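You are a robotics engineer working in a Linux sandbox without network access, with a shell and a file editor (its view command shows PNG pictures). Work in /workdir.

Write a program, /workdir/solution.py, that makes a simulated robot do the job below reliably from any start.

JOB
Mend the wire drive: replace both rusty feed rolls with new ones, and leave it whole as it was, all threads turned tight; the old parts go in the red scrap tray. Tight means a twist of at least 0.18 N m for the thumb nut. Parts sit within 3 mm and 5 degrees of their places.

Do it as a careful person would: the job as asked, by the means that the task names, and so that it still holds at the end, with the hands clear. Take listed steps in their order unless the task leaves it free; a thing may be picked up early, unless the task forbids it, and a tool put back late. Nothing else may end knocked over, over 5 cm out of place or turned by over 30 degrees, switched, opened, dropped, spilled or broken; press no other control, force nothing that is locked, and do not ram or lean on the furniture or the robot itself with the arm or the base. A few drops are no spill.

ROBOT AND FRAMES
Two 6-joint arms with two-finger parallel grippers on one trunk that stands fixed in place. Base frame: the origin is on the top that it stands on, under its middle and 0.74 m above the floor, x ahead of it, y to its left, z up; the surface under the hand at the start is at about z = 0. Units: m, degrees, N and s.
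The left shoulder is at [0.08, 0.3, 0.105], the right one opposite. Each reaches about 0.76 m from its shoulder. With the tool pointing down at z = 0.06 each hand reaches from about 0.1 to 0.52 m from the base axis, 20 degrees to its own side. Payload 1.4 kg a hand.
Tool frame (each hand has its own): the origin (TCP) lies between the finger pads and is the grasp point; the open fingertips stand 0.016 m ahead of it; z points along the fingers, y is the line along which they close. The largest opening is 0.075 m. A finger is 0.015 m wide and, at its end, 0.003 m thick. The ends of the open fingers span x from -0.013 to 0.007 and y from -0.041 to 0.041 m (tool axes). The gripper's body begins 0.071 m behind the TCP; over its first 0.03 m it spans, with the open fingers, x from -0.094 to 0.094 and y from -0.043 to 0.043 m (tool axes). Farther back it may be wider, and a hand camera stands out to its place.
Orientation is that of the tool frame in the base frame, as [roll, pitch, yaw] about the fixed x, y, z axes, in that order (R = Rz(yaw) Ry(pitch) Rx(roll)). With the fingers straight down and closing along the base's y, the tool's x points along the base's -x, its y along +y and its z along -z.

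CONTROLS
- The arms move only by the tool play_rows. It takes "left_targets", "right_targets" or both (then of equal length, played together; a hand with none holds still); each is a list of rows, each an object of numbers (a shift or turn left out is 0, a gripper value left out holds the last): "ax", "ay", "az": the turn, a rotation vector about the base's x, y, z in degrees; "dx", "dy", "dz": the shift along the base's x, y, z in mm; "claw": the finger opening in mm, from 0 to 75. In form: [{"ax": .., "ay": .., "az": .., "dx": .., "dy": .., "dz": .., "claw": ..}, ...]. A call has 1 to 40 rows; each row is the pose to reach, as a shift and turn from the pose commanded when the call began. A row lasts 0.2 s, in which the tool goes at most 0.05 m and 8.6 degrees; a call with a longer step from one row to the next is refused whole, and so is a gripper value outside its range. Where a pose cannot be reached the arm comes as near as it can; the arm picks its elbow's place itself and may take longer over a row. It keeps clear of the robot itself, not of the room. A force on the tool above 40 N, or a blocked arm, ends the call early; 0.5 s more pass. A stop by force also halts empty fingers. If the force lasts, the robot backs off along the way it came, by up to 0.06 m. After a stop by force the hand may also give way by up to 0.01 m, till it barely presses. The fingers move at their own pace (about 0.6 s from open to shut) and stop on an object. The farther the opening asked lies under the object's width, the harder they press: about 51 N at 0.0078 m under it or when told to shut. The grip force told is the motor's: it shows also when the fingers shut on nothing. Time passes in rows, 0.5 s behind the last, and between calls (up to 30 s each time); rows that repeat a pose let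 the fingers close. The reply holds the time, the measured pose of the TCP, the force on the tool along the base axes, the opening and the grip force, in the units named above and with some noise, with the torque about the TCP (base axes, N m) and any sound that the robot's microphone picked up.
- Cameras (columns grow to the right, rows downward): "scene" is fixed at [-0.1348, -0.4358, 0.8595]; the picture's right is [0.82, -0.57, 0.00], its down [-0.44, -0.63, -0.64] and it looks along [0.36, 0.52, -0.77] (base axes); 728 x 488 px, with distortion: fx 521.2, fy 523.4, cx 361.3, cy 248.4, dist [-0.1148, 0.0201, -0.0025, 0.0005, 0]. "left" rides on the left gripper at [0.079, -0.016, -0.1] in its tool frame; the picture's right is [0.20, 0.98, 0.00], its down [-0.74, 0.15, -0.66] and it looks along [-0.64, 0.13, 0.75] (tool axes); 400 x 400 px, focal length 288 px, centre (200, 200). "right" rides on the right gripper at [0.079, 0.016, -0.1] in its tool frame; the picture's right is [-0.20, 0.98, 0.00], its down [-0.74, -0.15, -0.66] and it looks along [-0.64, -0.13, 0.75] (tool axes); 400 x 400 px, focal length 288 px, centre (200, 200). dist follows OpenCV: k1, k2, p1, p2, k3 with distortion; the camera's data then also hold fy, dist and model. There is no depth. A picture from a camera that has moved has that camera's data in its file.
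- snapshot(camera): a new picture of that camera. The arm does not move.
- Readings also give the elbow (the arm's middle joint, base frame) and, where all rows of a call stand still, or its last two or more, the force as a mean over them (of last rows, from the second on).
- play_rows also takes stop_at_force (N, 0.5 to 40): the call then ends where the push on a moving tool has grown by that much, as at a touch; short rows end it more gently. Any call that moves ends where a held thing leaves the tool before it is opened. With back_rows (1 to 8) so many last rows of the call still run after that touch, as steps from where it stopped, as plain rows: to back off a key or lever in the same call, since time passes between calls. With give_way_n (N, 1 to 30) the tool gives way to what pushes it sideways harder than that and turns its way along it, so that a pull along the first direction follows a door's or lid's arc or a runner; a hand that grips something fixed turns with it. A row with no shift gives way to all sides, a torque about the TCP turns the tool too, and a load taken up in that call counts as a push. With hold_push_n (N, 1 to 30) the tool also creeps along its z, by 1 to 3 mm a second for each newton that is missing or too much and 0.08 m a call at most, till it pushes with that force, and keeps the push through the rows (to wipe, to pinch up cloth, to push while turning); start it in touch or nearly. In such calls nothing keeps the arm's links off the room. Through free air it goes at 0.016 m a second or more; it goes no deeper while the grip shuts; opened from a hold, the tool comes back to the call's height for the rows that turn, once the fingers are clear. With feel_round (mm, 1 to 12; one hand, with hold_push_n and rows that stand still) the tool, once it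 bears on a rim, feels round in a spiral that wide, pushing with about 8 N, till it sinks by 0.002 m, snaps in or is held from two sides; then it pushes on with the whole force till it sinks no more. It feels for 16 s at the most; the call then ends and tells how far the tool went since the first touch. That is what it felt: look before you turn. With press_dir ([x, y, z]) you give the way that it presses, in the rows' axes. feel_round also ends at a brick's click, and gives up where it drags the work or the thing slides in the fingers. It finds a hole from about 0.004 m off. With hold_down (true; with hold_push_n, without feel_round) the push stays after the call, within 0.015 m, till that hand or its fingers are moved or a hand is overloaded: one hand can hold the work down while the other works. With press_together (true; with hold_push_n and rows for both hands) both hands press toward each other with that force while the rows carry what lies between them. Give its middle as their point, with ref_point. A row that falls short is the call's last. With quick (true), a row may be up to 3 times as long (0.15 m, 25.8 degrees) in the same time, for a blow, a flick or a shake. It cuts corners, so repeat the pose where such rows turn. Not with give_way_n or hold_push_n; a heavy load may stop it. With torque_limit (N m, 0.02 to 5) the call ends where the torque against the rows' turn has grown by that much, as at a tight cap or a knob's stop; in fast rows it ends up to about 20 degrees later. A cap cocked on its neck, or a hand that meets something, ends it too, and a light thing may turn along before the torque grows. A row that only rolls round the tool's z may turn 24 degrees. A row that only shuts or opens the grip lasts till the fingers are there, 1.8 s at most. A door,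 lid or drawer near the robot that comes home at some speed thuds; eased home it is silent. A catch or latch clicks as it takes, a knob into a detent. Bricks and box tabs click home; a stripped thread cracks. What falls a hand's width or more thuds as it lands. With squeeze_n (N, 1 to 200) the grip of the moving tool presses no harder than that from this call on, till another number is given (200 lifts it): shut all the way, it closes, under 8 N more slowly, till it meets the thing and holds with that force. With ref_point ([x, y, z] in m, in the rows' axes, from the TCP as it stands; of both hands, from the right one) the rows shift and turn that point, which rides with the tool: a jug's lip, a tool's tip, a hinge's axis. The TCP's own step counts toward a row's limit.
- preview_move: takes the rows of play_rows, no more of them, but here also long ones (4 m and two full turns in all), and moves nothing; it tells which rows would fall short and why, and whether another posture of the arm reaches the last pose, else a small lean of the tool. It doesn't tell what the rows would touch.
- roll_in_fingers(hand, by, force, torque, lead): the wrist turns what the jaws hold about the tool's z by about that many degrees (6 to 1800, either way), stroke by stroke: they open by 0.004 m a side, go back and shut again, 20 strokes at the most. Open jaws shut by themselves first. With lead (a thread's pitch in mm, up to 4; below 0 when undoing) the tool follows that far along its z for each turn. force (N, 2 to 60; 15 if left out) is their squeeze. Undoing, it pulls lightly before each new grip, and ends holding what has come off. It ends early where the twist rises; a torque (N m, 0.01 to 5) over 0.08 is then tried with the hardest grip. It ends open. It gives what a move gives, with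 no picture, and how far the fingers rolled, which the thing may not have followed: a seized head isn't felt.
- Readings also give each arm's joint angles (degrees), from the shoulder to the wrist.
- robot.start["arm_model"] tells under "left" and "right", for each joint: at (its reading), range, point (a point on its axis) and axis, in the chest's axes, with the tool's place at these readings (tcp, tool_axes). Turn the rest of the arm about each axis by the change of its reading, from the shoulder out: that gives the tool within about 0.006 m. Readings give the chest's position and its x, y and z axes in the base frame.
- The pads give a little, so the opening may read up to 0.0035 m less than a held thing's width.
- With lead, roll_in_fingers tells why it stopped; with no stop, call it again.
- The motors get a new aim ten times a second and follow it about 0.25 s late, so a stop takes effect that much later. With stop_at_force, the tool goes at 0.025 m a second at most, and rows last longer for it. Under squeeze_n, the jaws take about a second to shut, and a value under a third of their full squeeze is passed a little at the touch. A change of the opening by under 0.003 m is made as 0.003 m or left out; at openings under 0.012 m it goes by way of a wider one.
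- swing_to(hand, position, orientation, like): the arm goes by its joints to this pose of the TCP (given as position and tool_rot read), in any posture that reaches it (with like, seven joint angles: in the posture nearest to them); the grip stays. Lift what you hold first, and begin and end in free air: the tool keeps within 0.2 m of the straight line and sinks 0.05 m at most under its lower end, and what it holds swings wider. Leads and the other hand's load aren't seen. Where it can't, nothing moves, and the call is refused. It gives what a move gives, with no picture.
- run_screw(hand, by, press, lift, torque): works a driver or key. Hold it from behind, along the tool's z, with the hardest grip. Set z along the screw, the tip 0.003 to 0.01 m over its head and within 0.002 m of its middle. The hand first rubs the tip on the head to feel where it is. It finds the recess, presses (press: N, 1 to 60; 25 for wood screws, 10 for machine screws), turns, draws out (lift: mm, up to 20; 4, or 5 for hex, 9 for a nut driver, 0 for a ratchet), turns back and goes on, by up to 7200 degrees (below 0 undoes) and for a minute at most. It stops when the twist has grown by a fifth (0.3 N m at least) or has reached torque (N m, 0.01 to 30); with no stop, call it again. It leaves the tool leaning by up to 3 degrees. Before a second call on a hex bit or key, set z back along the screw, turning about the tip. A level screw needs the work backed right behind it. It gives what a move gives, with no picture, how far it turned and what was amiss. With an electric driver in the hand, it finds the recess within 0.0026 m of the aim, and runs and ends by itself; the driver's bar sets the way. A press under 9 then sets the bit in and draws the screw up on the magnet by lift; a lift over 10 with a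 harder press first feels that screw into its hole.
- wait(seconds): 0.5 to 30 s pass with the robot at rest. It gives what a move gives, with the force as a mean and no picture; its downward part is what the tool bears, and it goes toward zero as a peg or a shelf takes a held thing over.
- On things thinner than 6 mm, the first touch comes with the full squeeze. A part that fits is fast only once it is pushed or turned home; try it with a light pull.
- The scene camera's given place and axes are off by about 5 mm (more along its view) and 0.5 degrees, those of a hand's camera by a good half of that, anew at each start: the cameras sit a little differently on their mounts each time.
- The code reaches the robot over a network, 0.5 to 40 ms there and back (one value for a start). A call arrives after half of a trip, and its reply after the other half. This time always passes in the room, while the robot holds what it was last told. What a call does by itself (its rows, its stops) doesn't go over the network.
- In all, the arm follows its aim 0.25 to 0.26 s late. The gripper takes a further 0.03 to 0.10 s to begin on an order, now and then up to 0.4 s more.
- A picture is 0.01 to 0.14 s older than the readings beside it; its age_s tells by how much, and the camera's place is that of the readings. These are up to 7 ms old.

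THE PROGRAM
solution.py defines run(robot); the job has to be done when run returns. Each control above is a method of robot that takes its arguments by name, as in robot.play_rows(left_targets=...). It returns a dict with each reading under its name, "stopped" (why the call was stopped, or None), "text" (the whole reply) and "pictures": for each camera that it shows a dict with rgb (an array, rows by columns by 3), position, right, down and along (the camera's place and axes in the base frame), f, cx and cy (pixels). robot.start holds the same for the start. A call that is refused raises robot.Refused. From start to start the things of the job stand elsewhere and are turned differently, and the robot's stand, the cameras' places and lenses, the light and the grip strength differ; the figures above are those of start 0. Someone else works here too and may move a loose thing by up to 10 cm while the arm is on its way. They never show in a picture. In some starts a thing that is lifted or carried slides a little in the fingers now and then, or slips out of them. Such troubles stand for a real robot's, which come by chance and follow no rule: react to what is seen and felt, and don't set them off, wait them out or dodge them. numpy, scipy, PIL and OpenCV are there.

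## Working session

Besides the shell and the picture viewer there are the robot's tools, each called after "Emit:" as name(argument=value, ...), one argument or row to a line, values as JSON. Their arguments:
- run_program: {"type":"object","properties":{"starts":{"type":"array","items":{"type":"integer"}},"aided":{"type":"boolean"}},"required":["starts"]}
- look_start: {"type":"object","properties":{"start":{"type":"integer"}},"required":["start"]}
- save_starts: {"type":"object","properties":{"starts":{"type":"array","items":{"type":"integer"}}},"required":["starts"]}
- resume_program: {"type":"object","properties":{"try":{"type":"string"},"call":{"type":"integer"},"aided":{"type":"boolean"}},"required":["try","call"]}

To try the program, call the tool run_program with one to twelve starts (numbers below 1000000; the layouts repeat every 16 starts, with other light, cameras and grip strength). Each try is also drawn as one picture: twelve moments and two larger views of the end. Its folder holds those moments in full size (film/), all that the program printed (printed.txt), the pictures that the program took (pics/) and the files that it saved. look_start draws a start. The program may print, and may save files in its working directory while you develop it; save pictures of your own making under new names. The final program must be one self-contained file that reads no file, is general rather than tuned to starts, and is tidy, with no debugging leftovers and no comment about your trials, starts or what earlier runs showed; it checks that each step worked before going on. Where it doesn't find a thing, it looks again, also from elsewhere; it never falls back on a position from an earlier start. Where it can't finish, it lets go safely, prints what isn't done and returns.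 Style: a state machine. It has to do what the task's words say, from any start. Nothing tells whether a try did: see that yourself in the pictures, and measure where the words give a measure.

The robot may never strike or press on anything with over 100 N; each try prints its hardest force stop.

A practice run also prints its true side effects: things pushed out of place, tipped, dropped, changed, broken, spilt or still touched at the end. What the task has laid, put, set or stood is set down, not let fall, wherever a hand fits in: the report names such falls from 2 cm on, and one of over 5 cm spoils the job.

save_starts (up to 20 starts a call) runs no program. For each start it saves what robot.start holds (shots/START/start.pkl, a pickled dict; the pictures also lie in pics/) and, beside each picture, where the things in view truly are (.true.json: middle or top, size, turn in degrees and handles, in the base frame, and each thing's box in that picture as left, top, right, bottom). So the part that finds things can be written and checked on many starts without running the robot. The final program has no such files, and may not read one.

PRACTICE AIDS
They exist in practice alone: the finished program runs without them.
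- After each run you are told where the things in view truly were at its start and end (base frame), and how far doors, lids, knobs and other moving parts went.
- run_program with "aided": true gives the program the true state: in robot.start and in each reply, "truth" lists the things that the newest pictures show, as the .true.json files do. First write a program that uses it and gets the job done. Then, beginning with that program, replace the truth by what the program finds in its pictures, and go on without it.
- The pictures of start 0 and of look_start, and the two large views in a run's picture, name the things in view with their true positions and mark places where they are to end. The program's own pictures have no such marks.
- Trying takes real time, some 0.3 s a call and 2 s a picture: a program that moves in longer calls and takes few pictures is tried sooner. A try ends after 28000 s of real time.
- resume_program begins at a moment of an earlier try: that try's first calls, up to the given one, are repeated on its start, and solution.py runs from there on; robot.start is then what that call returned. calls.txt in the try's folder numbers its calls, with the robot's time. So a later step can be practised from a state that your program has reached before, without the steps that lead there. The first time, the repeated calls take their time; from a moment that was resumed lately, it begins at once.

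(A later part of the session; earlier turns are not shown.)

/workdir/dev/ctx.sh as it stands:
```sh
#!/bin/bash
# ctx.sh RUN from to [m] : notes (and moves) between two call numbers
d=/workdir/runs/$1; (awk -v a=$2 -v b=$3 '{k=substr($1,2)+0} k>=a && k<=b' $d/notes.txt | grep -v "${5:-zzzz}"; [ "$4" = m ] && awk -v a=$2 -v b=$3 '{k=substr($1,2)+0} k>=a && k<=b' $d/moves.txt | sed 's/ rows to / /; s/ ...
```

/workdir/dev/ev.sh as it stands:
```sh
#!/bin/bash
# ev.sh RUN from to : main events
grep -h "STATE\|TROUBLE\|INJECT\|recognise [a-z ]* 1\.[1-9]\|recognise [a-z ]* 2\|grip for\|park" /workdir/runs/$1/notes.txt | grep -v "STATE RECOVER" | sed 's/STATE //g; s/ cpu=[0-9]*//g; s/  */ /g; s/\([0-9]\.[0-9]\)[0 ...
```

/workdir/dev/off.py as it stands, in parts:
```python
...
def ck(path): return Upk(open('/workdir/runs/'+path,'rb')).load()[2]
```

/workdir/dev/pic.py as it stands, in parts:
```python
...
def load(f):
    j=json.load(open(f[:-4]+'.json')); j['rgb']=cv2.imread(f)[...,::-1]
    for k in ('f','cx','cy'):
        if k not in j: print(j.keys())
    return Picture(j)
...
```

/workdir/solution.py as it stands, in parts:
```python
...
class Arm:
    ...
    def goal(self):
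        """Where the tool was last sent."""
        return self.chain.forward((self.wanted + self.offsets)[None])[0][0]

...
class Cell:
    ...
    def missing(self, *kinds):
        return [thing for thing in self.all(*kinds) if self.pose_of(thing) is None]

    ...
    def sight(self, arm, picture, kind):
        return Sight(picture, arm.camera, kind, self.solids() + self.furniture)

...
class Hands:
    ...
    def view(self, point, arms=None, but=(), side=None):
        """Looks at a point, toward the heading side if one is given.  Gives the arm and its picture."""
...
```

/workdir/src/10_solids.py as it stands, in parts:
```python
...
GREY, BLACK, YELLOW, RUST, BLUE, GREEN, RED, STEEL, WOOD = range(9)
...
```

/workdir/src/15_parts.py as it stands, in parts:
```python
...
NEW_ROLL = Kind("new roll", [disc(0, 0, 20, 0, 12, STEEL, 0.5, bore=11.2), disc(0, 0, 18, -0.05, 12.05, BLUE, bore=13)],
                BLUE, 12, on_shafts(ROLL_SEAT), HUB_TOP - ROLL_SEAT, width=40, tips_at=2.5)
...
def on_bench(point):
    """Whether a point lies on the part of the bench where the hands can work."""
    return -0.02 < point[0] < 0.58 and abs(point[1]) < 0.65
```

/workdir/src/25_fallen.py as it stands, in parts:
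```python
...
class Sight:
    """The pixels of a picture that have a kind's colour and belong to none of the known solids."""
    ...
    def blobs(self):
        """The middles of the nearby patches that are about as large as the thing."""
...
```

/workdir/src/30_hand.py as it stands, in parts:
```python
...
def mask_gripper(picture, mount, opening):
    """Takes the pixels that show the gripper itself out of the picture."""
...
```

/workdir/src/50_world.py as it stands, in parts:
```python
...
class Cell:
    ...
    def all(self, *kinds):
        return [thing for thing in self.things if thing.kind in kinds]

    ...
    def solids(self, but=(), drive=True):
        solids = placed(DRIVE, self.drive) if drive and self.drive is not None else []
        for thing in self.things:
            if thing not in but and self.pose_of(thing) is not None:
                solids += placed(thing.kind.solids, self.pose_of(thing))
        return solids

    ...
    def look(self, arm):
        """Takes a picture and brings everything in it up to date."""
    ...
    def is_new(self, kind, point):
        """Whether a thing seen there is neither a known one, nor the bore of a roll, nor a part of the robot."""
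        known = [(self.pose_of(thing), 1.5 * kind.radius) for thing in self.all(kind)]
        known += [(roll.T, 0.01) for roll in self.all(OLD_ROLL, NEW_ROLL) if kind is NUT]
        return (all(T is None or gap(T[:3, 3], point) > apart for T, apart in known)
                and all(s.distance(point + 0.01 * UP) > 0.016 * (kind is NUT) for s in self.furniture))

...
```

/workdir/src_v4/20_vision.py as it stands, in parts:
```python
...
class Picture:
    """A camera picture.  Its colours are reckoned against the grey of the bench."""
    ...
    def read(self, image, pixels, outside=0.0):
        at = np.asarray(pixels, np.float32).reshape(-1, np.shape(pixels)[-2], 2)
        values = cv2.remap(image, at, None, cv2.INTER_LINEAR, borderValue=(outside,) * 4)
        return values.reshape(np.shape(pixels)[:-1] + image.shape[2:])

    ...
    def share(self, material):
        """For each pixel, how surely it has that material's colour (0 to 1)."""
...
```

```bash
cd /workdir; f(){ echo "== $1"; awk -v a=$2 -v b=$3 '{n=substr($1,2)+0} n>=a && n<=b' runs/$1/moves.txt | grep " w 3[789]" | sed 's/  */ /g; s/\[ /[/g' | sed 's/^\(#[0-9]*\) [lr] \([0-9]*\) rows.*| p \(\[[^]]*\]\).*/\1 \2r \3/' | tr '\n' ' ' | cut -c1-420; echo; }; f 046_start170 309 344; f 047_start194 318 345; f 047_start195 321 349;  f 047_start195 382 420; f 047_start200 340 370; f 047_start202 289 313; for s in 192 193 198 199 203 197 201; do echo "== $s"; grep -h "INJECT [rgtn]\|recognise rusty [a-z ]* 1\.[1-9]" runs/047_start$s/notes.txt | sed 's/  */ /g; s/ 1\.[0-9]* .* at / at /' | cut -c1-100 | head -8; done
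```

```text
== 046_start170
#328 1r [376.3 234.5 20.6] #329 2r [376.4 234.5 20.6] #330 9r [374.2 234.7 44.1] #332 22r [370.1 229.8 68.9] #334 2r [371.4 231.5 36.9] #335 1r [371. 233.5 33. ] #336 1r [372.1 233.1 31.4] #337 1r [370.9 233.7 28. ] #338 1r [371.4 233.1 23.9] #339 1r [371.8 233.2 21. ] #340 1r [371.7 232.9 21. ] #341 1r [371.7 232.8 21.1] 

== 047_start194
#331 1r [284.9 280.4 48.4] #332 2r [284.9 280.4 48.4] #333 9r [283.5 280. 72.7] #335 13r [270.4 323. 67.6] #337 2r [271. 322.2 37.6] #338 1r [269.4 321.2 33.6] #339 1r [269.6 321.9 29.4] #340 1r [269.9 321.8 26.9] #341 1r [269.8 322.1 23.1] #342 1r [270. 321.7 22.8] #343 1r [269.9 321.6 22.7] #344 1r [269.4 321.5 23.2] 

== 047_start195
#335 1r [370.9 254.5 26.7] #336 2r [370.9 254.4 26.8] #337 9r [367.3 254.5 52.5] #339 18r [372.1 270.9 70. ] #341 2r [373.5 269.5 39.5] #342 1r [370.9 268.6 34.1] #343 1r [370. 268.9 31.3] #344 1r [371.1 267.9 28.8] #345 1r [371.2 268.9 25.9] #346 1r [371.7 268.3 24.3] #347 1r [371.8 268.8 24.2] #348 1r [371.5 268.4 24.5] 

== 047_start195
#389 1r [393.6 219.1 56.5] #390 2r [393.6 219.1 56.5] #391 9r [392. 220. 79.7] #393 12r [371.2 336.3 74.6] #395 2r [372.7 334.7 44.9] #396 1r [371.6 334.7 41.2] #397 1r [371.7 334.7 37.9] #398 1r [371. 334.5 35.1] #399 1r [372.3 335. 32.5] #400 1r [372.6 334.6 29.3] #401 1r [372.5 335. 28.6] #402 1r [372.6 335.1 28.3] #403 1r [372.4 335.6 29. ] #417 1r [212.1 -165.9 34.9] #418 2r [212.1 -165.9 34.9] #419 9r [212. -16

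== 047_start200
#357 1r [275.1 253.8 21.1] #358 2r [275.1 253.8 21.1] #359 9r [274.6 252.9 38.3] #361 14r [265.5 268.7 67.8] #363 2r [269.4 266.9 30.7] #364 1r [268.6 269.2 25.8] #365 1r [269.9 269.5 25.6] #366 1r [271.9 268.6 24.2] #367 1r [271.8 269.4 21.5] #368 1r [271.8 269.6 21.2] #369 1r [271.8 269.4 21.3] 

== 047_start202
#301 1r [370.4 246.3 19. ] #302 2r [370.4 246.2 19. ] #303 9r [368.2 247.5 35.8] #305 30r [373. 235.2 67.7] #307 2r [375.8 233.5 37. ] #308 1r [373.6 233.9 30.8] #309 1r [373.3 233.9 28.2] #310 1r [372.4 232.6 23.3] #311 1r [373.2 232.6 21.2] #312 1r [373.4 232.3 20.3] #313 1r [373.4 232.6 20.5] 

== 192
#313 INJECT rusty roll go [323.9 148.8 163.9]
#330 recognise rusty roll at [357.3 187.1 5.9] tilt 2 err [-6.7 -0.9 -0.1] t180
#347 INJECT rusty roll go [316.3 277.2 61.4]
#364 recognise rusty roll at [314.8 276.1 7.9] tilt 4 err [-7.2 0.1 -2.1] t180
== 193
#109 INJECT guard go [ 409.4 -194.9 175.1]
#537 INJECT new roll go [ 380.7 -164.3 163.1]
#569 INJECT new roll go [ 371.1 -167.3 70.2]
== 198
#66 INJECT guard go [ 335.5 -161.2 175.5]
#279 INJECT rusty roll go [388.1 140.1 159.1]
#296 recognise rusty roll at [386.9 153.5 21.9] tilt 90 err [-3.1 0.5 -2.1] t90
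#317 INJECT rusty roll go [384.8 191. 139. ]
#334 recognise rusty roll at [381.8 196.3 21.6] tilt 90 err [-0.2 0.3 -2.4] t90
#428 recognise rusty roll at [ 318.5 -537.8 11.6] tilt 9 err [-7.5 -0.8 5.6] t180
== 199
#489 INJECT thumb nut go [161.3 62.5 83.9]
#521 INJECT thumb nut go [162.6 61. 102.4]
#648 INJECT guard go [217.3 478. 102.8]
== 203
#47 INJECT guard go [191.3 99.1 172.9]
#513 INJECT rusty roll go [230. 155.8 163.2]
#531 recognise rusty roll at [237.8 164. 98.2] tilt 49 err [-5.2 -2. 1.2] t51
#589 INJECT rusty roll go [346.8 489.1 113.2]
#606 recognise rusty roll at [343.4 490.2 6. ] tilt 15 err [-11.6 -0.8 0. ] t0
== 197
#62 INJECT guard go [ 360.5 -230.3 172.8]
#289 INJECT rusty roll go [385. 141.4 163.6]
#306 recognise rusty roll at [382.6 269.9 22.6] tilt 89 err [-2.4 3.9 -1.4] t90
#348 recognise rusty roll at [386. 272. 33.7] tilt 89 err [-5. 6. 9.7] t90
#381 recognise rusty roll at [391.6 273.4 45.7] tilt 86 err [-1.4 5.4 21.7] t90
#400 recognise rusty roll at [390.4 271.9 22.3] tilt 90 err [-2.6 3.9 -1.7] t90
#433 recognise rusty roll at [390.5 274.5 30.7] tilt 88 err [-5.5 2.5 6.7] t90
#450 recognise rusty roll at [394. 277.5 25. ] tilt 85 err [-2. 5.5 1. ] t90
== 201
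#56 INJECT guard go [ 366.5 -139.6 171.1]
#412 INJECT rusty roll go [373.9 195.7 163. ]
#664 recognise rusty roll at [364.1 295.1 11.9] tilt 30 err [-5.9 14.1 1.9] t0
#861 INJECT new roll go [ 262.4 -164.4 175.4]
```

```bash
cd /workdir; grep "STATE ROLL_ON\|TROUBLE ROLL\|grip for new\|locate peg\|locate new\|recognise new" runs/047_start194/notes.txt | awk '/STATE ROLL_ON/{p=1} p' | sed 's/  */ /g; s/\([0-9]\.[0-9][0-9]\)[0-9]*/\1/g' | cut -c1-125 | head -44
```

```text
#347 STATE ROLL_ON t=606 cpu=73
#347 grip for new roll 6.80 ('left', 'rel lean 20', 'world lean 20', 'heading -13', 0.04)
#349 locate new roll 0.85 71 at [106.5 64.7 5.9] tilt 0 err [ 5.5 -7.3 -0.1] t0
#354 locate new roll 0.85 79 at [105.1 65.2 6.5] tilt 0 err [ 4.1 -6.8 0.5] t0
#356 locate new roll 0.85 79 at [104.4 65. 6.5] tilt 0 err [ 3.4 -7. 0.5] t0
#391 STATE ROLL_ON t=656 cpu=82
#391 grip for new roll 6.35 ('left', 'rel lean 25', 'world lean 8', 'heading -98', 0.04)
#393 locate new roll 0.67 48 at [280.1 -90.3 15. ] tilt 14 err [ 2.1 -9.3 2. ] t24
#393 locate peg board 0.82 122 at [ 281.9 -188.2 13.3] tilt 2 err [ 3.9 -14.2 3.3] t0
#399 locate new roll 0.62 59 at [277.4 -91.6 15.5] tilt 24 err [ -0.6 -10.6 2.5] t24
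#399 locate peg board 0.77 55 at [ 278.8 -188.7 15.5] tilt 0 err [ 0.8 -14.7 5.5] t0
#402 locate new roll 0.63 41 at [279.7 -92. 14.4] tilt 0 err [ 1.7 -11. 1.4] t24
#402 locate peg board 0.76 66 at [ 281.3 -189.1 14. ] tilt 2 err [ 3.3 -15.1 4. ] t0
#402 TROUBLE ROLL_ON there is less room round the new roll than it seemed
#406 locate peg board 0.77 118 at [ 279.6 -187.5 13.3] tilt 2 err [ 1.6 -13.5 3.3] t0
#410 locate peg board 0.74 109 at [ 275.8 -181.8 5.6] tilt 1 err [-2.2 -7.8 -4.4] t0
#412 locate peg board 0.74 110 at [ 275.5 -181.3 5.7] tilt 1 err [-2.5 -7.3 -4.3] t0
#414 locate peg board 0.81 95 at [ 278.6 -182.5 6.8] tilt 0 err [ 0.6 -8.5 -3.2] t0
#416 locate peg board 0.73 118 at [ 275.8 -182.1 5. ] tilt 2 err [-2.2 -8.1 -5. ] t0
#416 recognise new roll 1.78 0.93 t25 h96 | 1.76 0.93 t155 h-84 at [274.4 -86.8 7.3] tilt 25 err [-3.6 -5.8 -5.7] t24
#416 STATE ROLL_ON t=704 cpu=96
#416 grip for new roll 8.10 ('right', 'rel lean 25', 'world lean 2', 'heading -80', 0.04)
#418 locate new roll 0.77 47 at [275. -86.5 8.1] tilt 1 err [-3. -5.5 -4.9] t24
#418 locate peg board 0.81 98 at [ 275.5 -188.2 2.3] tilt 1 err [ -2.5 -14.2 -7.7] t0
#419 TROUBLE ROLL_ON there is less room round the new roll than it seemed
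#423 locate peg board 0.75 95 at [ 274.7 -188.5 3.2] tilt 1 err [ -3.3 -14.5 -6.8] t0
#427 locate peg board 0.74 110 at [ 275.8 -181.3 5.2] tilt 1 err [-2.2 -7.3 -4.8] t0
#429 locate peg board 0.72 100 at [ 274.7 -180.6 3.8] tilt 1 err [-3.3 -6.6 -6.2] t0
#431 locate peg board 0.80 127 at [ 282.6 -183.7 8.8] tilt 2 err [ 4.6 -9.7 -1.2] t0
#433 locate peg board 0.81 95 at [ 279.7 -180.5 10.3] tilt 1 err [ 1.7 -6.5 0.3] t0
#433 recognise new roll 1.77 0.92 t25 h98 | 1.75 0.92 t155 h-82 at [274.5 -85.4 8.9] tilt 25 err [-3.5 -4.4 -4.1] t24
#433 STATE ROLL_ON t=748 cpu=108
#433 grip for new roll 9.08 ('left', 'rel lean 25', 'world lean 2', 'heading -86', 0.04)
#437 locate new roll 0.67 43 at [279.1 -90.1 13.2] tilt 0 err [ 1.1 -9.1 0.2] t24
#437 locate peg board 0.81 120 at [ 280.5 -186.6 12.7] tilt 2 err [ 2.5 -12.6 2.7] t0
#438 TROUBLE ROLL_ON there is less room round the new roll than it seemed
#442 locate peg board 0.76 115 at [ 280.9 -181.2 10.1] tilt 0 err [ 2.9 -7.2 0.1] t0
#446 locate peg board 0.73 109 at [ 275.5 -182.7 5.5] tilt 1 err [-2.5 -8.7 -4.5] t0
#448 locate peg board 0.74 109 at [ 275.9 -183.1 5.8] tilt 1 err [-2.1 -9.1 -4.2] t0
#450 locate peg board 0.82 98 at [ 279.1 -184.7 6.2] tilt 0 err [ 1.1 -10.7 -3.8] t0
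#452 locate peg board 0.72 112 at [ 276.4 -183.5 4.7] tilt 2 err [-1.6 -9.5 -5.3] t0
#452 recognise new roll 1.75 0.90 t23 h90 | 1.74 0.90 t157 h-90 at [275.1 -88.5 6.7] tilt 23 err [-2.9 -7.5 -6.3] t24
#452 STATE ROLL_ON t=803 cpu=121
#452 grip for new roll 10.88 ('left', 'rel lean 15', 'world lean 14', 'heading -57', 0.04)
```

```bash
cd /workdir; python3 dev/pic.py 047_start194 3 420 393:new_roll 402:new_roll 418:new_roll 2>&1 | tail -3; grep -c "less room" runs/0{28,29,30,31,32,33}*/printed.txt | grep -v ":0"
```

```text
(no output)
```

View /workdir/dev/m.png

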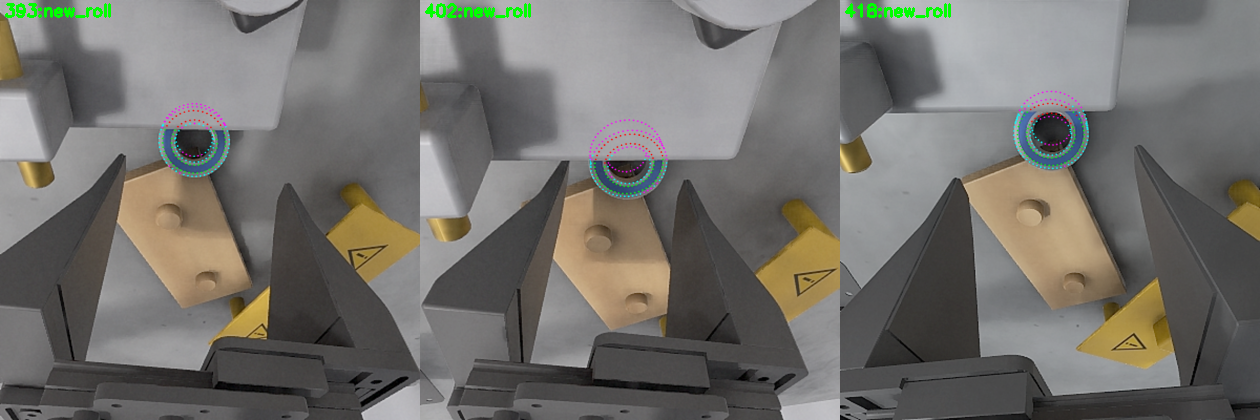

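```bash
cd /workdir; for s in 193 202; do echo == $s; grep "STATE GUARD_ON\|TROUBLE GUARD_ON\|grip for guard\|locate guard\|recognise guard" runs/047_start$s/notes.txt | awk '/STATE GUARD_ON/{p=1} p' | sed 's/  */ /g; s/\([0-9]\.[0-9][0-9]\)[0-9]*/\1/g' | cut -c1-125 | head -14; done
```

```text
== 193
#961 STATE GUARD_ON t=1466 cpu=143
#961 grip for guard inf None
#961 grip for guard 21.68 ('right', 'rel lean 160', 'world lean 14', 'heading 11', 0.01)
#963 locate guard 0.84 222 at [ 523.4 -216.9 31.9] tilt 146 err [ 3.4 0.1 -0.1] t146
#968 locate guard 0.85 221 at [ 523.8 -218.2 31.4] tilt 145 err [ 3.8 -1.2 -0.6] t146
#971 locate guard 0.84 221 at [ 523.9 -218.2 31.5] tilt 145 err [ 3.9 -1.2 -0.5] t146
#1002 recognise guard 1.81 0.98 t147 h94 | 1.49 0.88 t33 h-88 at [ 242.1 -594.8 33.5] tilt 147 err [ 1.1 -1.8 1.5] t146
#1002 grip for guard inf None
#1002 grip for guard 10.87 ('right', 'rel lean 110', 'world lean 37', 'heading -87', 0.01)
#1004 TROUBLE GUARD_ON the guard can't be made out
#1018 recognise guard 1.81 0.98 t147 h94 | 1.37 0.82 t33 h-86 at [ 243.1 -594.3 34. ] tilt 147 err [ 2.1 -1.3 2. ] t146
#1018 STATE GUARD_ON t=1560 cpu=164
#1018 grip for guard inf None
#1018 grip for guard 10.93 ('right', 'rel lean 110', 'world lean 37', 'heading -87', 0.01)
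== 202
#704 STATE GUARD_ON t=1106 cpu=130
#704 grip for guard inf None
#704 grip for guard 10.84 ('right', 'rel lean 110', 'world lean 37', 'heading -5', 0.01)
#706 TROUBLE GUARD_ON the guard can't be made out
#720 recognise guard 1.79 0.96 t147 h176 | 1.36 0.81 t33 h-4 at [ 384.2 -379.9 33.1] tilt 147 err [ 8.2 -4.9 1.1] t146
#720 STATE GUARD_ON t=1142 cpu=142
#720 grip for guard inf None
#720 grip for guard 10.87 ('right', 'rel lean 110', 'world lean 37', 'heading -3', 0.01)
#722 TROUBLE GUARD_ON the guard can't be made out
#736 recognise guard 1.75 0.93 t147 h176 | 1.34 0.80 t33 h-4 at [ 384.1 -380. 32.4] tilt 147 err [ 8.1 -5. 0.4] t146
#736 STATE GUARD_ON t=1184 cpu=153
#736 grip for guard inf None
#736 grip for guard 14.71 ('right', 'rel lean 110', 'world lean 37', 'heading -4', 0.01)
#738 TROUBLE GUARD_ON the guard can't be made out
```

```bash
cd /workdir; python3 dev/pic.py 047_start202 3 360 706 738 770 2>&1 | tail -3; grep "grip for guard\|TROUBLE GUARD_ON\|park guard\|STATE" runs/047_start202/notes.txt | awk '{n=substr($1,2)+0} n>=738' | sed 's/  */ /g; s/\([0-9]\.[0-9][0-9]\)[0-9]*/\1/g' | grep -v "inf None\|RECOVER\|FIND_P" | cut -c1-125 | head -20
```

```text
#738 TROUBLE GUARD_ON the guard can't be made out
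#752 STATE GUARD_ON t=1226 cpu=165
#752 grip for guard 14.87 ('right', 'rel lean 110', 'world lean 37', 'heading -3', 0.01)
#754 TROUBLE GUARD_ON the guard can't be made out
#768 STATE GUARD_ON t=1267 cpu=175
#768 grip for guard 16.29 ('right', 'rel lean 150', 'world lean 3', 'heading -3', 0.01)
#778 park guard [ 200. -500. 0.] -149.79 tilt 110
#804 grip for guard 13.49 ('right', 'rel lean 130', 'world lean 49', 'heading 30', 0.01)
#806 TROUBLE GUARD_ON the guard can't be made out
#821 STATE GUARD_ON t=1379 cpu=198
#821 grip for guard 13.72 ('right', 'rel lean 130', 'world lean 49', 'heading -150', 0.01)
#832 park guard [ 380. -520. 0.] -69.49 tilt 88
#855 grip for guard 4.72 ('right', 'rel lean 50', 'world lean 6', 'heading -76', 0.05)
#868 park guard [ 220. -560. 0.] -93.19 tilt 0
#880 grip for guard 1.02 ('right', 'rel lean 20', 'world lean 20', 'heading -94', 0.05)
#921 STATE PRESS_GUARD t=1531 cpu=220
#943 STATE INSPECT t=1554 cpu=224
#947 STATE REPORT t=1567 cpu=226
```

View /workdir/dev/m.png

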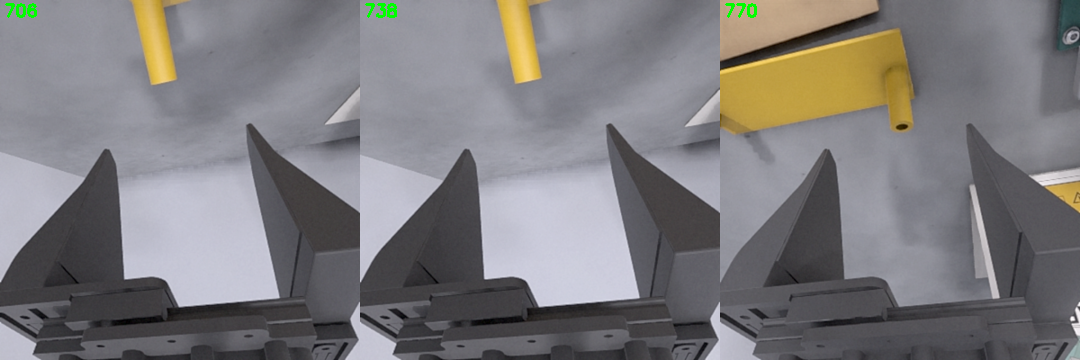

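```bash
cd /workdir; for s in 192:400:700 201:400:900 203:40:470 203:880:990; do IFS=: read a b c <<< "$s"; echo "== $a"; dev/ev.sh 047_start$a $b $c | grep -v "inf None" | cut -c1-120 | head -30; done; for a in 192 201 203; do grep -c " search " runs/047_start$a/notes.txt; done
```

```text
== 192
#564 TROUBLE ROLL_ON the new roll cant be taken as it is needed
#568 FIND_PARTS t=1229
== 201
#412 INJECT rusty roll go [373.9 195.7 163. ]
#414 TROUBLE SCRAP_ROLL injected slip
#419 FIND_PARTS t=643
#614 grip for guard 15.3 (right, r140, w40, h-18, 0.015)
#625 park guard [ 340. -360. 0.] -108.4 tilt 100
#640 FIND_PARTS t=1273
#650 recognise guard 1.81 0.98 t179 h-153 at [ 357. -308.8 33.4] tilt 179 err [ 5. 11.2 0.4] t180
#650 FIND_PARTS t=1300
#664 recognise rusty roll 1.39 0.76 t30 h150 at [364.1 295.1 11.9] tilt 30 err [-5.9 14.1 1.9] t0
#849 ROLL_ON t=1944
#849 grip for new roll 5.7 (right, r10, w10, h-51, 0.04)
#861 INJECT new roll go [ 262.4 -164.4 175.4]
#863 TROUBLE ROLL_ON injected slip
#868 FIND_PARTS t=1975
== 203
#46 park guard [260. 560. 0.] 89.0 tilt 0
#47 INJECT guard go [191.3 99.1 172.9]
#49 TROUBLE GUARD_OFF injected slip
#54 FIND_PARTS t=130
#234 FIND_PARTS t=690
#316 NUT_OFF t=944
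#392 park nut [140. 560. 0.] 72.8 tilt 0
#404 NUT_OFF t=1095
== 203
#895 TIGHTEN t=1823
#961 GUARD_ON t=1930
#963 TROUBLE GUARD_ON the guard is not where it was
#967 GUARD_ON t=1952
157
178
78
```

```bash
cd /workdir; dev/ev.sh 047_start192 | grep -v "inf None" | awk '/ROLL_ON/{p=1} p' | cut -c1-120 | head -24; echo; grep -h "STATE\|TROUBLE\|grip for\|drag\|park" runs/047_start192/notes.txt | awk '{n=substr($1,2)+0} n>=385 && n<=760' | sed 's/  */ /g; s/\([0-9]\.[0-9][0-9]\)[0-9]*/\1/g' | cut -c1-130 | head -30
```

```text
#391 ROLL_ON t=737
#391 grip for new roll 11.0 (right, r15, w15, h-4, 0.04)
#395 TROUBLE ROLL_ON the new roll is not where it was
#399 ROLL_ON t=754
#564 TROUBLE ROLL_ON the new roll cant be taken as it is needed
#568 FIND_PARTS t=1229
#723 grip for guard 14.5 (left, r140, w7, h68, 0.015)
#736 park guard [380. 520. 0.] 128.7 tilt 100
#737 TROUBLE FIND_PARTS stopped in row 9 (left hand): the held thing left the tool; the commanded pose is now the measur
#742 FIND_PARTS t=1706
#755 recognise guard 1.79 0.96 t179 h132 at [372.4 192. 32. ] tilt 179 err [-5.6 1. -1. ] t180
#755 FIND_PARTS t=1752
#759 ROLL_ON t=1768
#759 grip for new roll 8.2 (right, r25, w25, h-72, 0.04)
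#799 ROLL_ON t=1817
#799 grip for new roll 5.5 (right, r0, w0, h-207, 0.04)
#844 NUT_ON t=1863
#844 grip for nut 1.6 (left, r0, w0, h52, 0.029)
#879 TIGHTEN t=1908

#391 STATE ROLL_ON t=737 cpu=98
#391 grip for new roll 11.09 ('right', 'rel lean 15', 'world lean 15', 'heading -4', 0.04)
#395 TROUBLE ROLL_ON the new roll is not where it was
#395 STATE RECOVER t=750 cpu=101
#399 STATE ROLL_ON t=754 cpu=102
#399 grip for new roll inf None
#399 grip for new roll inf None
#399 drag new roll 3.20 ('right', array([ 165.3, -321.1, 24.1]), array([-12.3, 69.6, -70.7]), np.float64(17.10), array([ 10.4, -59
#564 TROUBLE ROLL_ON the new roll can't be taken as it is needed
#564 STATE RECOVER t=1226 cpu=200
#568 STATE FIND_PARTS t=1229 cpu=200
#723 grip for guard 14.54 ('left', 'rel lean 140', 'world lean 7', 'heading 68', 0.01)
#736 park guard [380. 520. 0.] 128.79 tilt 100
#737 TROUBLE FIND_PARTS stopped in row 9 (left hand): the held thing left the tool; the commanded pose is now the measured one
#737 STATE RECOVER t=1702 cpu=289
#742 STATE FIND_PARTS t=1706 cpu=289
#755 STATE FIND_PARTS t=1752 cpu=303
#759 STATE ROLL_ON t=1768 cpu=305
#759 grip for new roll 8.23 ('right', 'rel lean 25', 'world lean 25', 'heading -72', 0.04)
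```

```bash
cd /workdir; dev/ctx.sh 047_start192 391 425 - "drive\|lower z" | sed 's/  */ /g; s/\([0-9]\.[0-9][0-9]\)[0-9]*/\1/g' | grep -v "locate guard\|locate thumb\|locate scrap" | cut -c1-130 | head -36; grep "locate new\|recognise new" runs/047_start192/notes.txt | awk '{n=substr($1,2)+0} n>=425 && n<=760' | sed 's/  */ /g' | cut -c1-130 | head -12; python3 dev/pic.py 047_start192 4 330 393 395 401 758
```

```text
#391 locate rusty roll 0.71 68 at [314. 272.7 6.5] tilt 1 err [-5. 2.7 -3.5] t180
#391 STATE ROLL_ON t=737 cpu=98
#391 grip for new roll 11.09 ('right', 'rel lean 15', 'world lean 15', 'heading -4', 0.04)
#394 locate new roll 0.00 0 at [140.6 -229.4 0.8] tilt 0 err [-27.4 74.6 -5.2] t0
#394 locate peg board 0.83 46 at [240.3 -270.3 5.5] tilt 1 err [-9.7 -0.3 -4.5] t0
#394 locate new roll 0.04 1 at [151.2 -309.9 4.9] tilt 0 err [-16.8 -5.9 -1.1] t0
#395 TROUBLE ROLL_ON the new roll is not where it was
#395 STATE RECOVER t=750 cpu=101
#399 locate peg board 0.84 70 at [241.1 -271.1 3.2] tilt 0 err [-8.9 -1.1 -6.8] t0
#399 locate new roll 0.68 18 at [157.6 -307.5 1.3] tilt 0 err [-10.4 -3.5 -4.7] t0
#399 STATE ROLL_ON t=754 cpu=102
#399 grip for new roll inf None
#399 grip for new roll inf None
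#399 drag new roll 3.20 ('right', array([165.3, -321.1, 24.1]), array([-12.3, 69.6, -70.7]), np.float64(17.10), array([10.4, -59.1
#401 locate new roll 0.21 14 at [157.3 -301.7 4.5] tilt 0 err [-10.7 2.3 -1.5] t0
#401 locate new roll 0.32 13 at [153.7 -47.7 8.1] tilt 0 err [-9.3 1.3 2.1] t0
#401 locate peg board 0.76 83 at [235.1 -262.8 5.1] tilt 1 err [-14.9 7.2 -4.9] t0
#401 locate new roll 0.84 58 at [151.8 -296.4 3.7] tilt 1 err [-16.2 7.6 -2.3] t0
#416 search new roll [168. -366.6 6. ] 2 338
#418 search new roll [182. -345.1 12. ] 1 323
#420 locate peg board 0.85 89 at [233.4 -266.7 2.9] tilt 0 err [-16.6 3.3 -7.1] t0
#420 search new roll [220. -400. 12.] 0 316
#422 search new roll [180. -280. 12.] 0 309
#424 locate peg board 0.83 118 at [235.1 -269.4 5.1] tilt 1 err [-14.9 0.6 -4.9] t0
#424 search new roll [100. -440. 12.] 0 306
#454 locate new roll 0.83 43 at [158.4 -46.4 1.2] tilt 0 err [-4.6 2.6 -4.8] t0
#460 locate new roll 0.85 45 at [161.7 -45.1 2.2] tilt 0 err [-1.3 3.9 -3.8] t0
#468 locate new roll 0.80 44 at [159.5 -47.7 1.1] tilt 0 err [-3.5 1.3 -4.9] t0
#484 locate new roll 0.85 44 at [159.4 -49.7 0.8] tilt 0 err [-3.6 -0.7 -5.2] t0
#491 locate new roll 0.85 44 at [156.9 -51. 0.9] tilt 0 err [-6.1 -2. -5.1] t0
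#608 locate new roll 0.83 44 at [158.9 -46.3 1.8] tilt 0 err [-4.1 2.7 -4.2] t0
#614 locate new roll 0.85 45 at [161.2 -44.1 2.9] tilt 0 err [-1.8 4.9 -3.1] t0
#636 locate new roll 0.85 44 at [159.8 -48.5 1.3] tilt 0 err [-3.2 0.5 -4.7] t0
#643 locate new roll 0.85 44 at [157.2 -50.7 1. ] tilt 0 err [-5.8 -1.7 -5. ] t0
#759 locate new roll 0.84 61 at [ 163. -349. 0.1] tilt 0 err [-16. 1. -5.9] t0
```

View /workdir/dev/m.png

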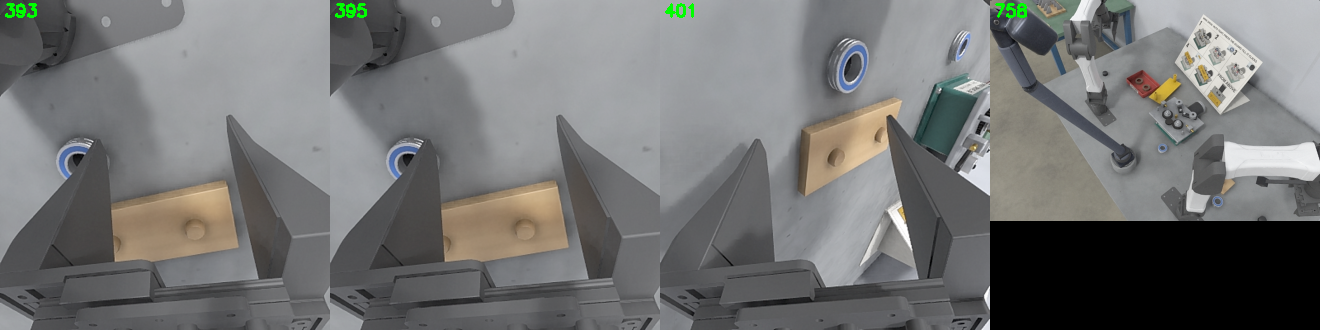

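```bash
cd /workdir; python3 dev/pic.py 047_start192 4 330 418 420 422 424; cat dev/off.py | head -30; cat src/25_fallen.py
```

```text
import pickle,sys,glob,time,os
for f in sorted(glob.glob('/workdir/src/[0-9]*.py'))+['/workdir/dev/dbg.py']: exec(compile(open(f).read(),f,'exec'))
class Fake:
    n=0; truth=[]
SPY[0]=Fake()
def note(*a): print(*a)
def ck(path): return Upk(open('/workdir/runs/'+path,'rb')).load()[2]
# ---------------------------------------------------------------------------
# Things that have fallen, and may lie any way up
# ---------------------------------------------------------------------------

class Sight:
    """The pixels of a picture that have a kind's colour and belong to none of the known solids."""

    def __init__(self, picture, camera, kind, known):
        self.picture, self.camera, self.kind, self.known = picture, camera, kind, known
        pixels = np.stack(np.meshgrid(*(np.arange(0, n, 2) for n in picture.size)), -1)
        self.rays = unit(picture.rays(pixels)) @ camera[:3, :3].T
        self.depth, index, _ = cast(known + [BENCH], camera[:3, 3], self.rays)
        alike = np.isin(index, [i for i, s in enumerate(known) if s.material == kind.colour])
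        self.counts = picture.free[::2, ::2] & ~ndimage.binary_dilation(alike.reshape(pixels.shape[:2]))
        self.shown = (picture.share(kind.colour)[::2, ::2] > 0.5) & self.counts

    def blobs(self):
        """The middles of the nearby patches that are about as large as the thing."""
        kind = self.kind
        whole = ndimage.binary_opening(ndimage.binary_closing(self.shown, iterations=2))
        labels, count = ndimage.label(ndimage.binary_dilation(whole))
        for label in range(1, count + 1):
            on = ((labels == label) & self.shown).ravel()
            ray = unit(self.rays[on].sum(0))
            if ray[2] < -0.3:
                depth = np.percentile(self.depth[on], 30) + kind.top / 2 / ray[2]
                area = on.sum() * (2 * depth / self.picture.focal[0] / kind.radius) ** 2
                if depth < 0.45 and kind.patch[0] < area < kind.patch[1]:
                    yield self.camera[:3, 3] + depth * ray

    def overlap(self, poses, point):
        """For each pose near the point: the areas of the meet and of the union of its outline and the patch."""
        kind, eye = self.kind, self.camera[:3, 3]
        aside = np.linalg.norm(np.cross(self.rays, point - eye), axis=1)
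        near = np.flatnonzero(self.counts.ravel() & (aside < 1.3 * kind.radius + 0.012))
        near = np.random.default_rng(0).permutation(near)[:600]
        origins = np.einsum("ni,nij->nj", eye - poses[:, :3, 3], poses[:, :3, :3])
        depth, index, _ = cast(kind.solids, np.repeat(origins, len(near), 0),
                               (self.rays[near] @ poses[:, :3, :3]).reshape(-1, 3))
        coloured = np.array([s.material == kind.colour for s in kind.solids] + [False])[index]
        drawn = np.where(coloured, depth, np.inf).reshape(len(poses), -1) < self.depth[near] + 8 * MM
        shown = self.shown.ravel()[near]
        return np.array([(drawn & shown).sum(1), (drawn | shown).sum(1) + 1])

    def nut_marks(self, T):
        """How plainly the groove round a nut at T and the hole under it show (below 0 if they are not there)."""
        picture, eye = self.picture, self.camera[:3, 3]
        radial = turn(np.outer(np.radians(range(0, 360, 10)), UP))[:, 0]
        bright, total = picture.look[..., 0].copy(), 0.0
        for mark, normal, besides in ((14.2 * radial + 8.3 * UP, radial, (3 * UP, -3 * UP)),
                                      (1.0 * radial, -UP, (6 * radial, 9 * radial))):
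            points = apply(T, mark * MM)
            facing = (unit(eye - points) * (normal @ T[:3, :3].T)).sum(1)
            pixels = [picture.project(apply(inv(self.camera) @ T, (mark + d) * MM)) for d in (0, *besides)]
            seen = (facing > 0.2) & picture.shows(pixels[0]) & (cast(self.known, eye, points - eye)[0] > 0.97)
            darker = (np.minimum(*(picture.read(bright, p) for p in pixels[1:]))
                      - picture.read(cv2.erode(bright, np.ones((2, 2))), pixels[0] + 0.5))
            total += np.mean(seen * (np.clip(darker / 0.25, 0, 1) - 0.4))
        return total


def match_outlines(sights, kind, point):
    """The pose near a point whose outline best matches the patches of all sights, by a random search."""
    random = np.random.default_rng(0)
    size = 0.005 + 0.1 * kind.radius

    def poses(middles, axes):
        T = np.tile(np.eye(4), (len(middles), 1, 1))
        T[:, :3, :3], T[:, :3, 3] = axes, middles - axes @ kind.middle
        return T

    def score(middles, axes):
        meet, union = sum(sight.overlap(poses(middles, axes), point) for sight in sights)
        return meet / union

    middles, axes = point + random.normal(0, size, (600, 3)), Rotation.random(600, 0).as_matrix()
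    best = np.argsort(-score(middles, axes))
    for step, kept in zip(np.geomspace(1, 0.1, 16), [24] * 6 + [12] * 4 + [6] * 6):
        moves = random.normal(0, step, (240, 6)) * random.random((240, 1))
        moves[:kept] = 0
        parents = np.resize(best[:kept], 240)
        middles, axes = middles[parents] + size * moves[:, :3], turn(0.5 * moves[:, 3:]) @ axes[parents]
        scores = score(middles, axes)
        best = scores.reshape(-1, kept).argmax(0) * kept + np.arange(kept)
        best = best[np.argsort(-scores[best])]
    return poses(middles, axes)[best[0]]


def recognise(sights, kind, point, studs):
    """The pose of a thing near a point, or None if the sights don't show one there.

    A nut's outline tells little, so each way that it could lie is tried against its marks.
    The guard's plate looks alike from both sides, so it is tried either way up.
    """
    guesses = [match_outlines(sights, kind, point)]
    point = apply(guesses[0], kind.middle)
    if kind is GUARD:
        guesses.append(guesses[0] @ pose(2 * kind.top * UP, turn([0, np.pi, 0])))
    elif kind is NUT:
        ways = [(90, yaw) for yaw in range(0, 180, 15)] + [(45, yaw) for yaw in range(0, 360, 45)]
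        if min(gap(point, stud) for stud in studs) < 6 * MM:
            ways = []
        guesses = [pose(point, turn_z(yaw) @ turn([0, np.radians(tilt), 0])) @ pose(-kind.middle)
                   for tilt, yaw in [(0, 0)] + ways]
    options = []
    for guess in guesses:
        cov = spread(5, 3 if kind is NUT else 6, pose(kind.middle))
        fits = [fit_among(s.picture, s.camera, kind.solids, guess, cov, s.known) for s in sights]
        poses = [s.camera @ fit.T for s, fit in zip(sights, fits)]
        meet, union = sum(s.overlap(T[None], point) for s, T in zip(sights, poses))[:, 0]
        counts = np.array([fit.count for fit in fits]) + 1e-6
        score = meet / union + np.average([fit.agreement for fit in fits], weights=counts)
        score += 20 * min(0.0, apply(poses[counts.argmax()], kind.hull)[:, 2].min() + 0.015)
        for flip in (np.eye(4), pose(2 * kind.middle, turn([np.pi, 0, 0])))[:1 if kind is GUARD else 2]:
            T = poses[counts.argmax()] @ flip
            if kind is NUT:
                marks = np.mean([s.nut_marks(seen @ flip) for s, seen in zip(sights, poses)])
                options.append((score + 1.5 * marks - 0.1 * (20 < tilt_of(guess) < 70), meet / union, T))
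            else:
                options.append((score + 0.01 * T[2, 2], meet / union, T))
    score, overlap, T = max(options, key=lambda option: option[0])
    note("recognise", kind.name, " | ".join("%.2f %.2f t%.0f h%.0f" % (o[0], o[1], tilt_of(o[2]), heading(o[2][:3, 2])) for o in sorted(options, key=lambda o: -o[0])[:3]), against_truth(None, kind, T))  # DBG
    return T if score > 1.15 and overlap > 0.48 else None
```

View /workdir/dev/m.png

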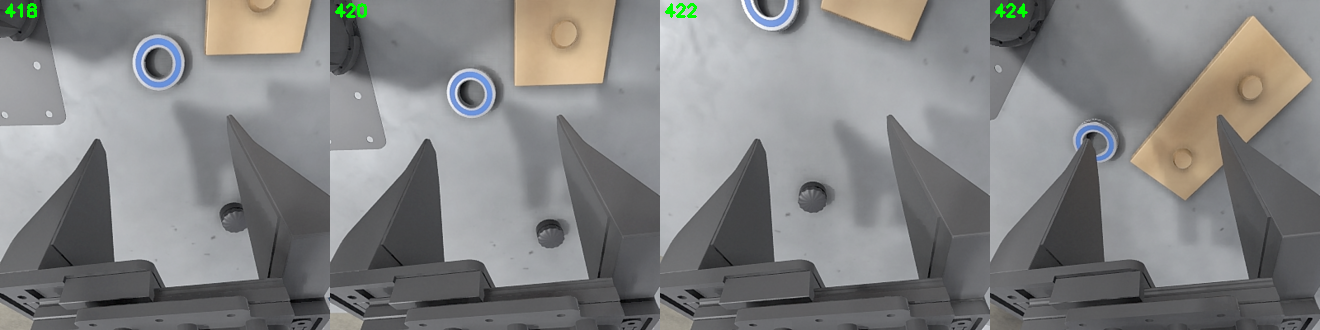

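```bash
cd /workdir; cat > dev/t30.py <<'E'
exec(open('/workdir/dev/off.py').read())
import json
def pics(run):
    d='/workdir/runs/'+run
    ns=[int(l.split()[0]) for l in open(d+'/calls.txt') if 'snapshot' in l]
    fs=[f for f in sorted(glob.glob(d+'/pics/*.png'),key=lambda f:int(os.path.basename(f).split('_')[0])) if not os.path.basename(f).startswith('000')]
    return dict(zip(ns[-len(fs):],fs)),pickle.load(open(d+'/kept.pkl','rb'))
def shot(run,n):
    fs,kept=pics(run); k=[k for k in kept if k['n']==n][0]; f=fs[n]
    j=json.load(open(f[:-4]+'.json')); j['rgb']=cv2.imread(f)[...,::-1]; p=Picture(j); mask_gripper(p,k['mount'],k['width']); return p,k['camera']
E
cat > dev/t31.py <<'E'
exec(open('/workdir/dev/t30.py').read())
job=ck('047_start192/ck_568.pkl'); cell=job.cell
print([(t.T is None, t.fallen, None if t.last_seen is None else t.last_seen[:3,3]*1e3) for t in cell.all(NEW_ROLL)])
p,cam=shot('047_start192',420)
s=Sight(p,cam,NEW_ROLL,cell.solids()+cell.furniture)
print(s.shown.sum(),(p.share(BLUE)>0.5).sum(),[(b*1e3,on_bench(b),cell.is_new(NEW_ROLL,b)) for b in s.blobs()])
print(p.look[100:125:2,190].round(2).T*100)
E
python3 dev/t31.py; grep -n "def share" -A22 src/20_vision.py;  grep -n "def balance" -A16 src/20_vision.py; grep -n "^def patches" -A28 src/20_vision.py
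```

```text
[(True, True, array([ 168. , -366.6,   -4.7])), (False, False, None)]
257 1027 [(array([ 163.7, -346.6,    7.4]), np.True_, True)]
[[  4.   4.   3.   3.   6.  13.  16.  21.  19.  12.   5.   1.   0.]
 [-41. -44. -43. -38. -31. -23. -18. -16. -18. -22. -29. -36. -41.]
 [-71. -73. -73. -68. -59. -48. -42. -38. -39. -47. -58. -67. -72.]]
62:    def share(self, material):
63-        """For each pixel, how surely it has that material's colour (0 to 1)."""
64-        bright, red, yellow = np.moveaxis(self.look, -1, 0)
65-        chroma = np.hypot(red, yellow)
66-
67-        def over(value, limit, soft):
68-            return 0.5 + 0.5 * np.tanh((value - limit) / soft)
69-
70-        if material in TINTS:
71-            least, hue, stray = TINTS[material]
72-            off_hue = np.abs(wrap(np.degrees(np.arctan2(yellow, red)) - hue))
73-            return over(chroma, least, least / 4) * over(-off_hue, -stray, stray / 3)
74-        if material == BLACK:
75-            return over(-bright, 0.55, 0.2) * over(-chroma, -0.22, 0.08)
76-        return over(bright, -0.55, 0.2) * over(-chroma, -0.25, 0.08)
77-
78-    def odds(self, material, blur):
79-        """A blurred map of how much each pixel speaks for the material."""
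80-        material = GREY if material == STEEL else material
81-        if (material, blur) not in self.odds_cache:
82-            share = self.share(material)
83-            usual = np.clip(share[self.free].mean(), 0.1, 0.7)
84-            odds = np.where(self.free, share - usual, 0).astype(np.float32)
18:    def balance(self):
19-        logs = np.log(cv2.GaussianBlur(self.rgb, (0, 0), 0.8) + 8)
20-        tint = np.dstack([logs[..., 0] - logs[..., 1], logs[..., :2].mean(2) - logs[..., 2]])
21-        bright = logs.mean(2)
22-        greyish = self.free & (np.abs(tint).max(2) < 0.3) & (bright > np.log(60))
23-        if greyish.sum() < 500:
24-            grey = np.full(3, np.log(125.0))
25-        else:
26-            grey = np.median(logs[greyish], axis=0)
27-        self.look = self.channels(logs - grey)
28-        self.shade = self.channels(cv2.GaussianBlur(self.rgb, (0, 0), 0.6) / np.exp(grey))
29-        self.odds_cache = {}
30-
31-    @staticmethod
32-    def channels(c):
33-        return np.stack([c.mean(-1), c[..., 0] - c[..., 1], c[..., :2].mean(-1) - c[..., 2]],
34-                        -1).astype(np.float32)
296:def patches(picture, camera, kind, height):
297-    """Patches of the kind's colour and about its size, as poses on a level plane, the largest first.
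298-
299-    Seen at a slant, the guard's patch is stretched by its legs and by any error in the camera's tilt.
300-    """
301-    shown = (picture.share(kind.colour) > 0.5) & picture.free
302-    labels, count = ndimage.label(ndimage.binary_dilation(shown, iterations=2))
303-    longest = np.ptp(kind.hull[:, :2], axis=0).max()
304-    found = []
305-    for label, window in enumerate(ndimage.find_objects(labels), 1):
306-        rows, columns = np.nonzero((labels[window] == label) & shown[window])
307-        if len(rows) < 10:
308-            continue
309-        rays = picture.rays(np.c_[columns + window[1].start, rows + window[0].start]) @ camera[:3, :3].T
310-        if (unit(rays)[:, 2] > -0.15).any():
311-            continue
312-        depth = (height - camera[2, 3]) / rays[:, 2]
313-        points = camera[:3, 3] + rays * depth[:, None]
314-        area = np.sum((depth / picture.focal[0]) ** 2 / -rays[:, 2])
315-        middle, sides, angle = cv2.minAreaRect(points[:, :2].astype(np.float32))
316-        stretch = max(sides) / (1.25 * longest + 0.02)
317-        if stretch > 1:
318-            middle = np.median(points[:, :2], axis=0)
319-        if (max(sides) > 0.45 * longest and stretch < (2 if kind is GUARD else 1) and area > 0.05 * longest ** 2
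320-                and on_bench(middle)):
321-            found.append((area, pose([*middle, height - kind.top], turn_z(angle + 90 * (sides[0] > sides[1])))))
322-    return [T for _, T in sorted(found, key=lambda f: -f[0])]
323-
324-
```

```bash
cd /workdir; dev/ctx.sh 047_start192 568 580 m "drive\|lower z" | sed 's/  */ /g' | cut -c1-150 | head -14; cat >> dev/t31.py <<'E'
h=job.hands
h.travel=lambda arm,goal,o=None: print('travel',arm.side,goal[:3,3]*1e3)
cell.look=lambda arm: p
print(h.view(np.array([.1637,-.3466,.0074]))[0])
print(len(cell.missing(NEW_ROLL)), cell.sight(cell.arms[1],p,NEW_ROLL).shown.sum())
E
python3 dev/t31.py | tail -3; grep -n "def find" -A18 runs/047_start192/solution.py | sed -n 20,60p | grep -n "blobs" 
```

```text
#568 STATE FIND_PARTS t=1229 cpu=200
#569 l 10 [-227.2 -48.3 97.7 -6.7 7.1 4.9] | p [257.3 492. 220. ] j [-44.9 -3.6 85.8 78.6 89.2 1. ] w 74.9 F [3.0, 3.9, 4.5]
#570 search new roll [168. -366.6 6. ] 2 343
#571 r 18 [-94. 117.1 -148.9 31.9 15.6 -34.1 75. ] | p [166.3 -391.5 84.4] j [-52.4 -10.5 126.2 74.3 86. 22.8] w 74.9 F [-2.6, 4.6, 0.2]
#572 locate thumb nut 0.85 16 at [238.4 -500.4 3.8] tilt 0 err [-16.6 2.6 -5.2] t0
#572 search new roll [181.9 -345. 12. ] 1 328
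#573 r 6 [17.8 21.7 4.3 0.6 -0.8 0.1 75. ] | p [185.7 -370.6 86.6] j [-45.2 -11.2 126.4 74.3 83.9 29.6] w 74.9 F [0.6, -1.7, 1.5]
#574 locate thumb nut 0.77 21 at [239.5 -501. 3.4] tilt 0 err [-15.5 2. -5.6] t0
#574 locate peg board 0.85 92 at [233.5 -267.4 3.8] tilt 0 err [-16.5 2.6 -6.2] t0
#574 search new roll [220. -400. 12.] 0 321
#575 r 7 [44.4 -52.3 2.9 -0.4 0.8 20.1 75. ] | p [230.6 -421.7 89.5] j [-41. 6.3 109.2 75.6 86.9 14.5] w 74.9 F [-2.3, 0.6, -0.1]
#576 locate thumb nut 0.76 28 at [239.5 -502.1 4.3] tilt 0 err [-15.5 0.9 -4.7] t0
#576 search new roll [180. -280. 12.] 0 314
#577 r 12 [-31.8 125.2 -0.7 -0.1 -0.3 20.5 75. ] | p [199.8 -297. 89.5] j [-11.4 -10.4 125.2 75.8 85.5 23.6] w 74.9 F [1.2, -0.3, 0.8]
 [-71. -73. -73. -68. -59. -48. -42. -38. -39. -47. -58. -67. -72.]]
None
1 257
30:1660-            for point in sorted(cell.sight(arm, picture, kind).blobs() if lost else [], key=lambda p: gap(p, near)):
```

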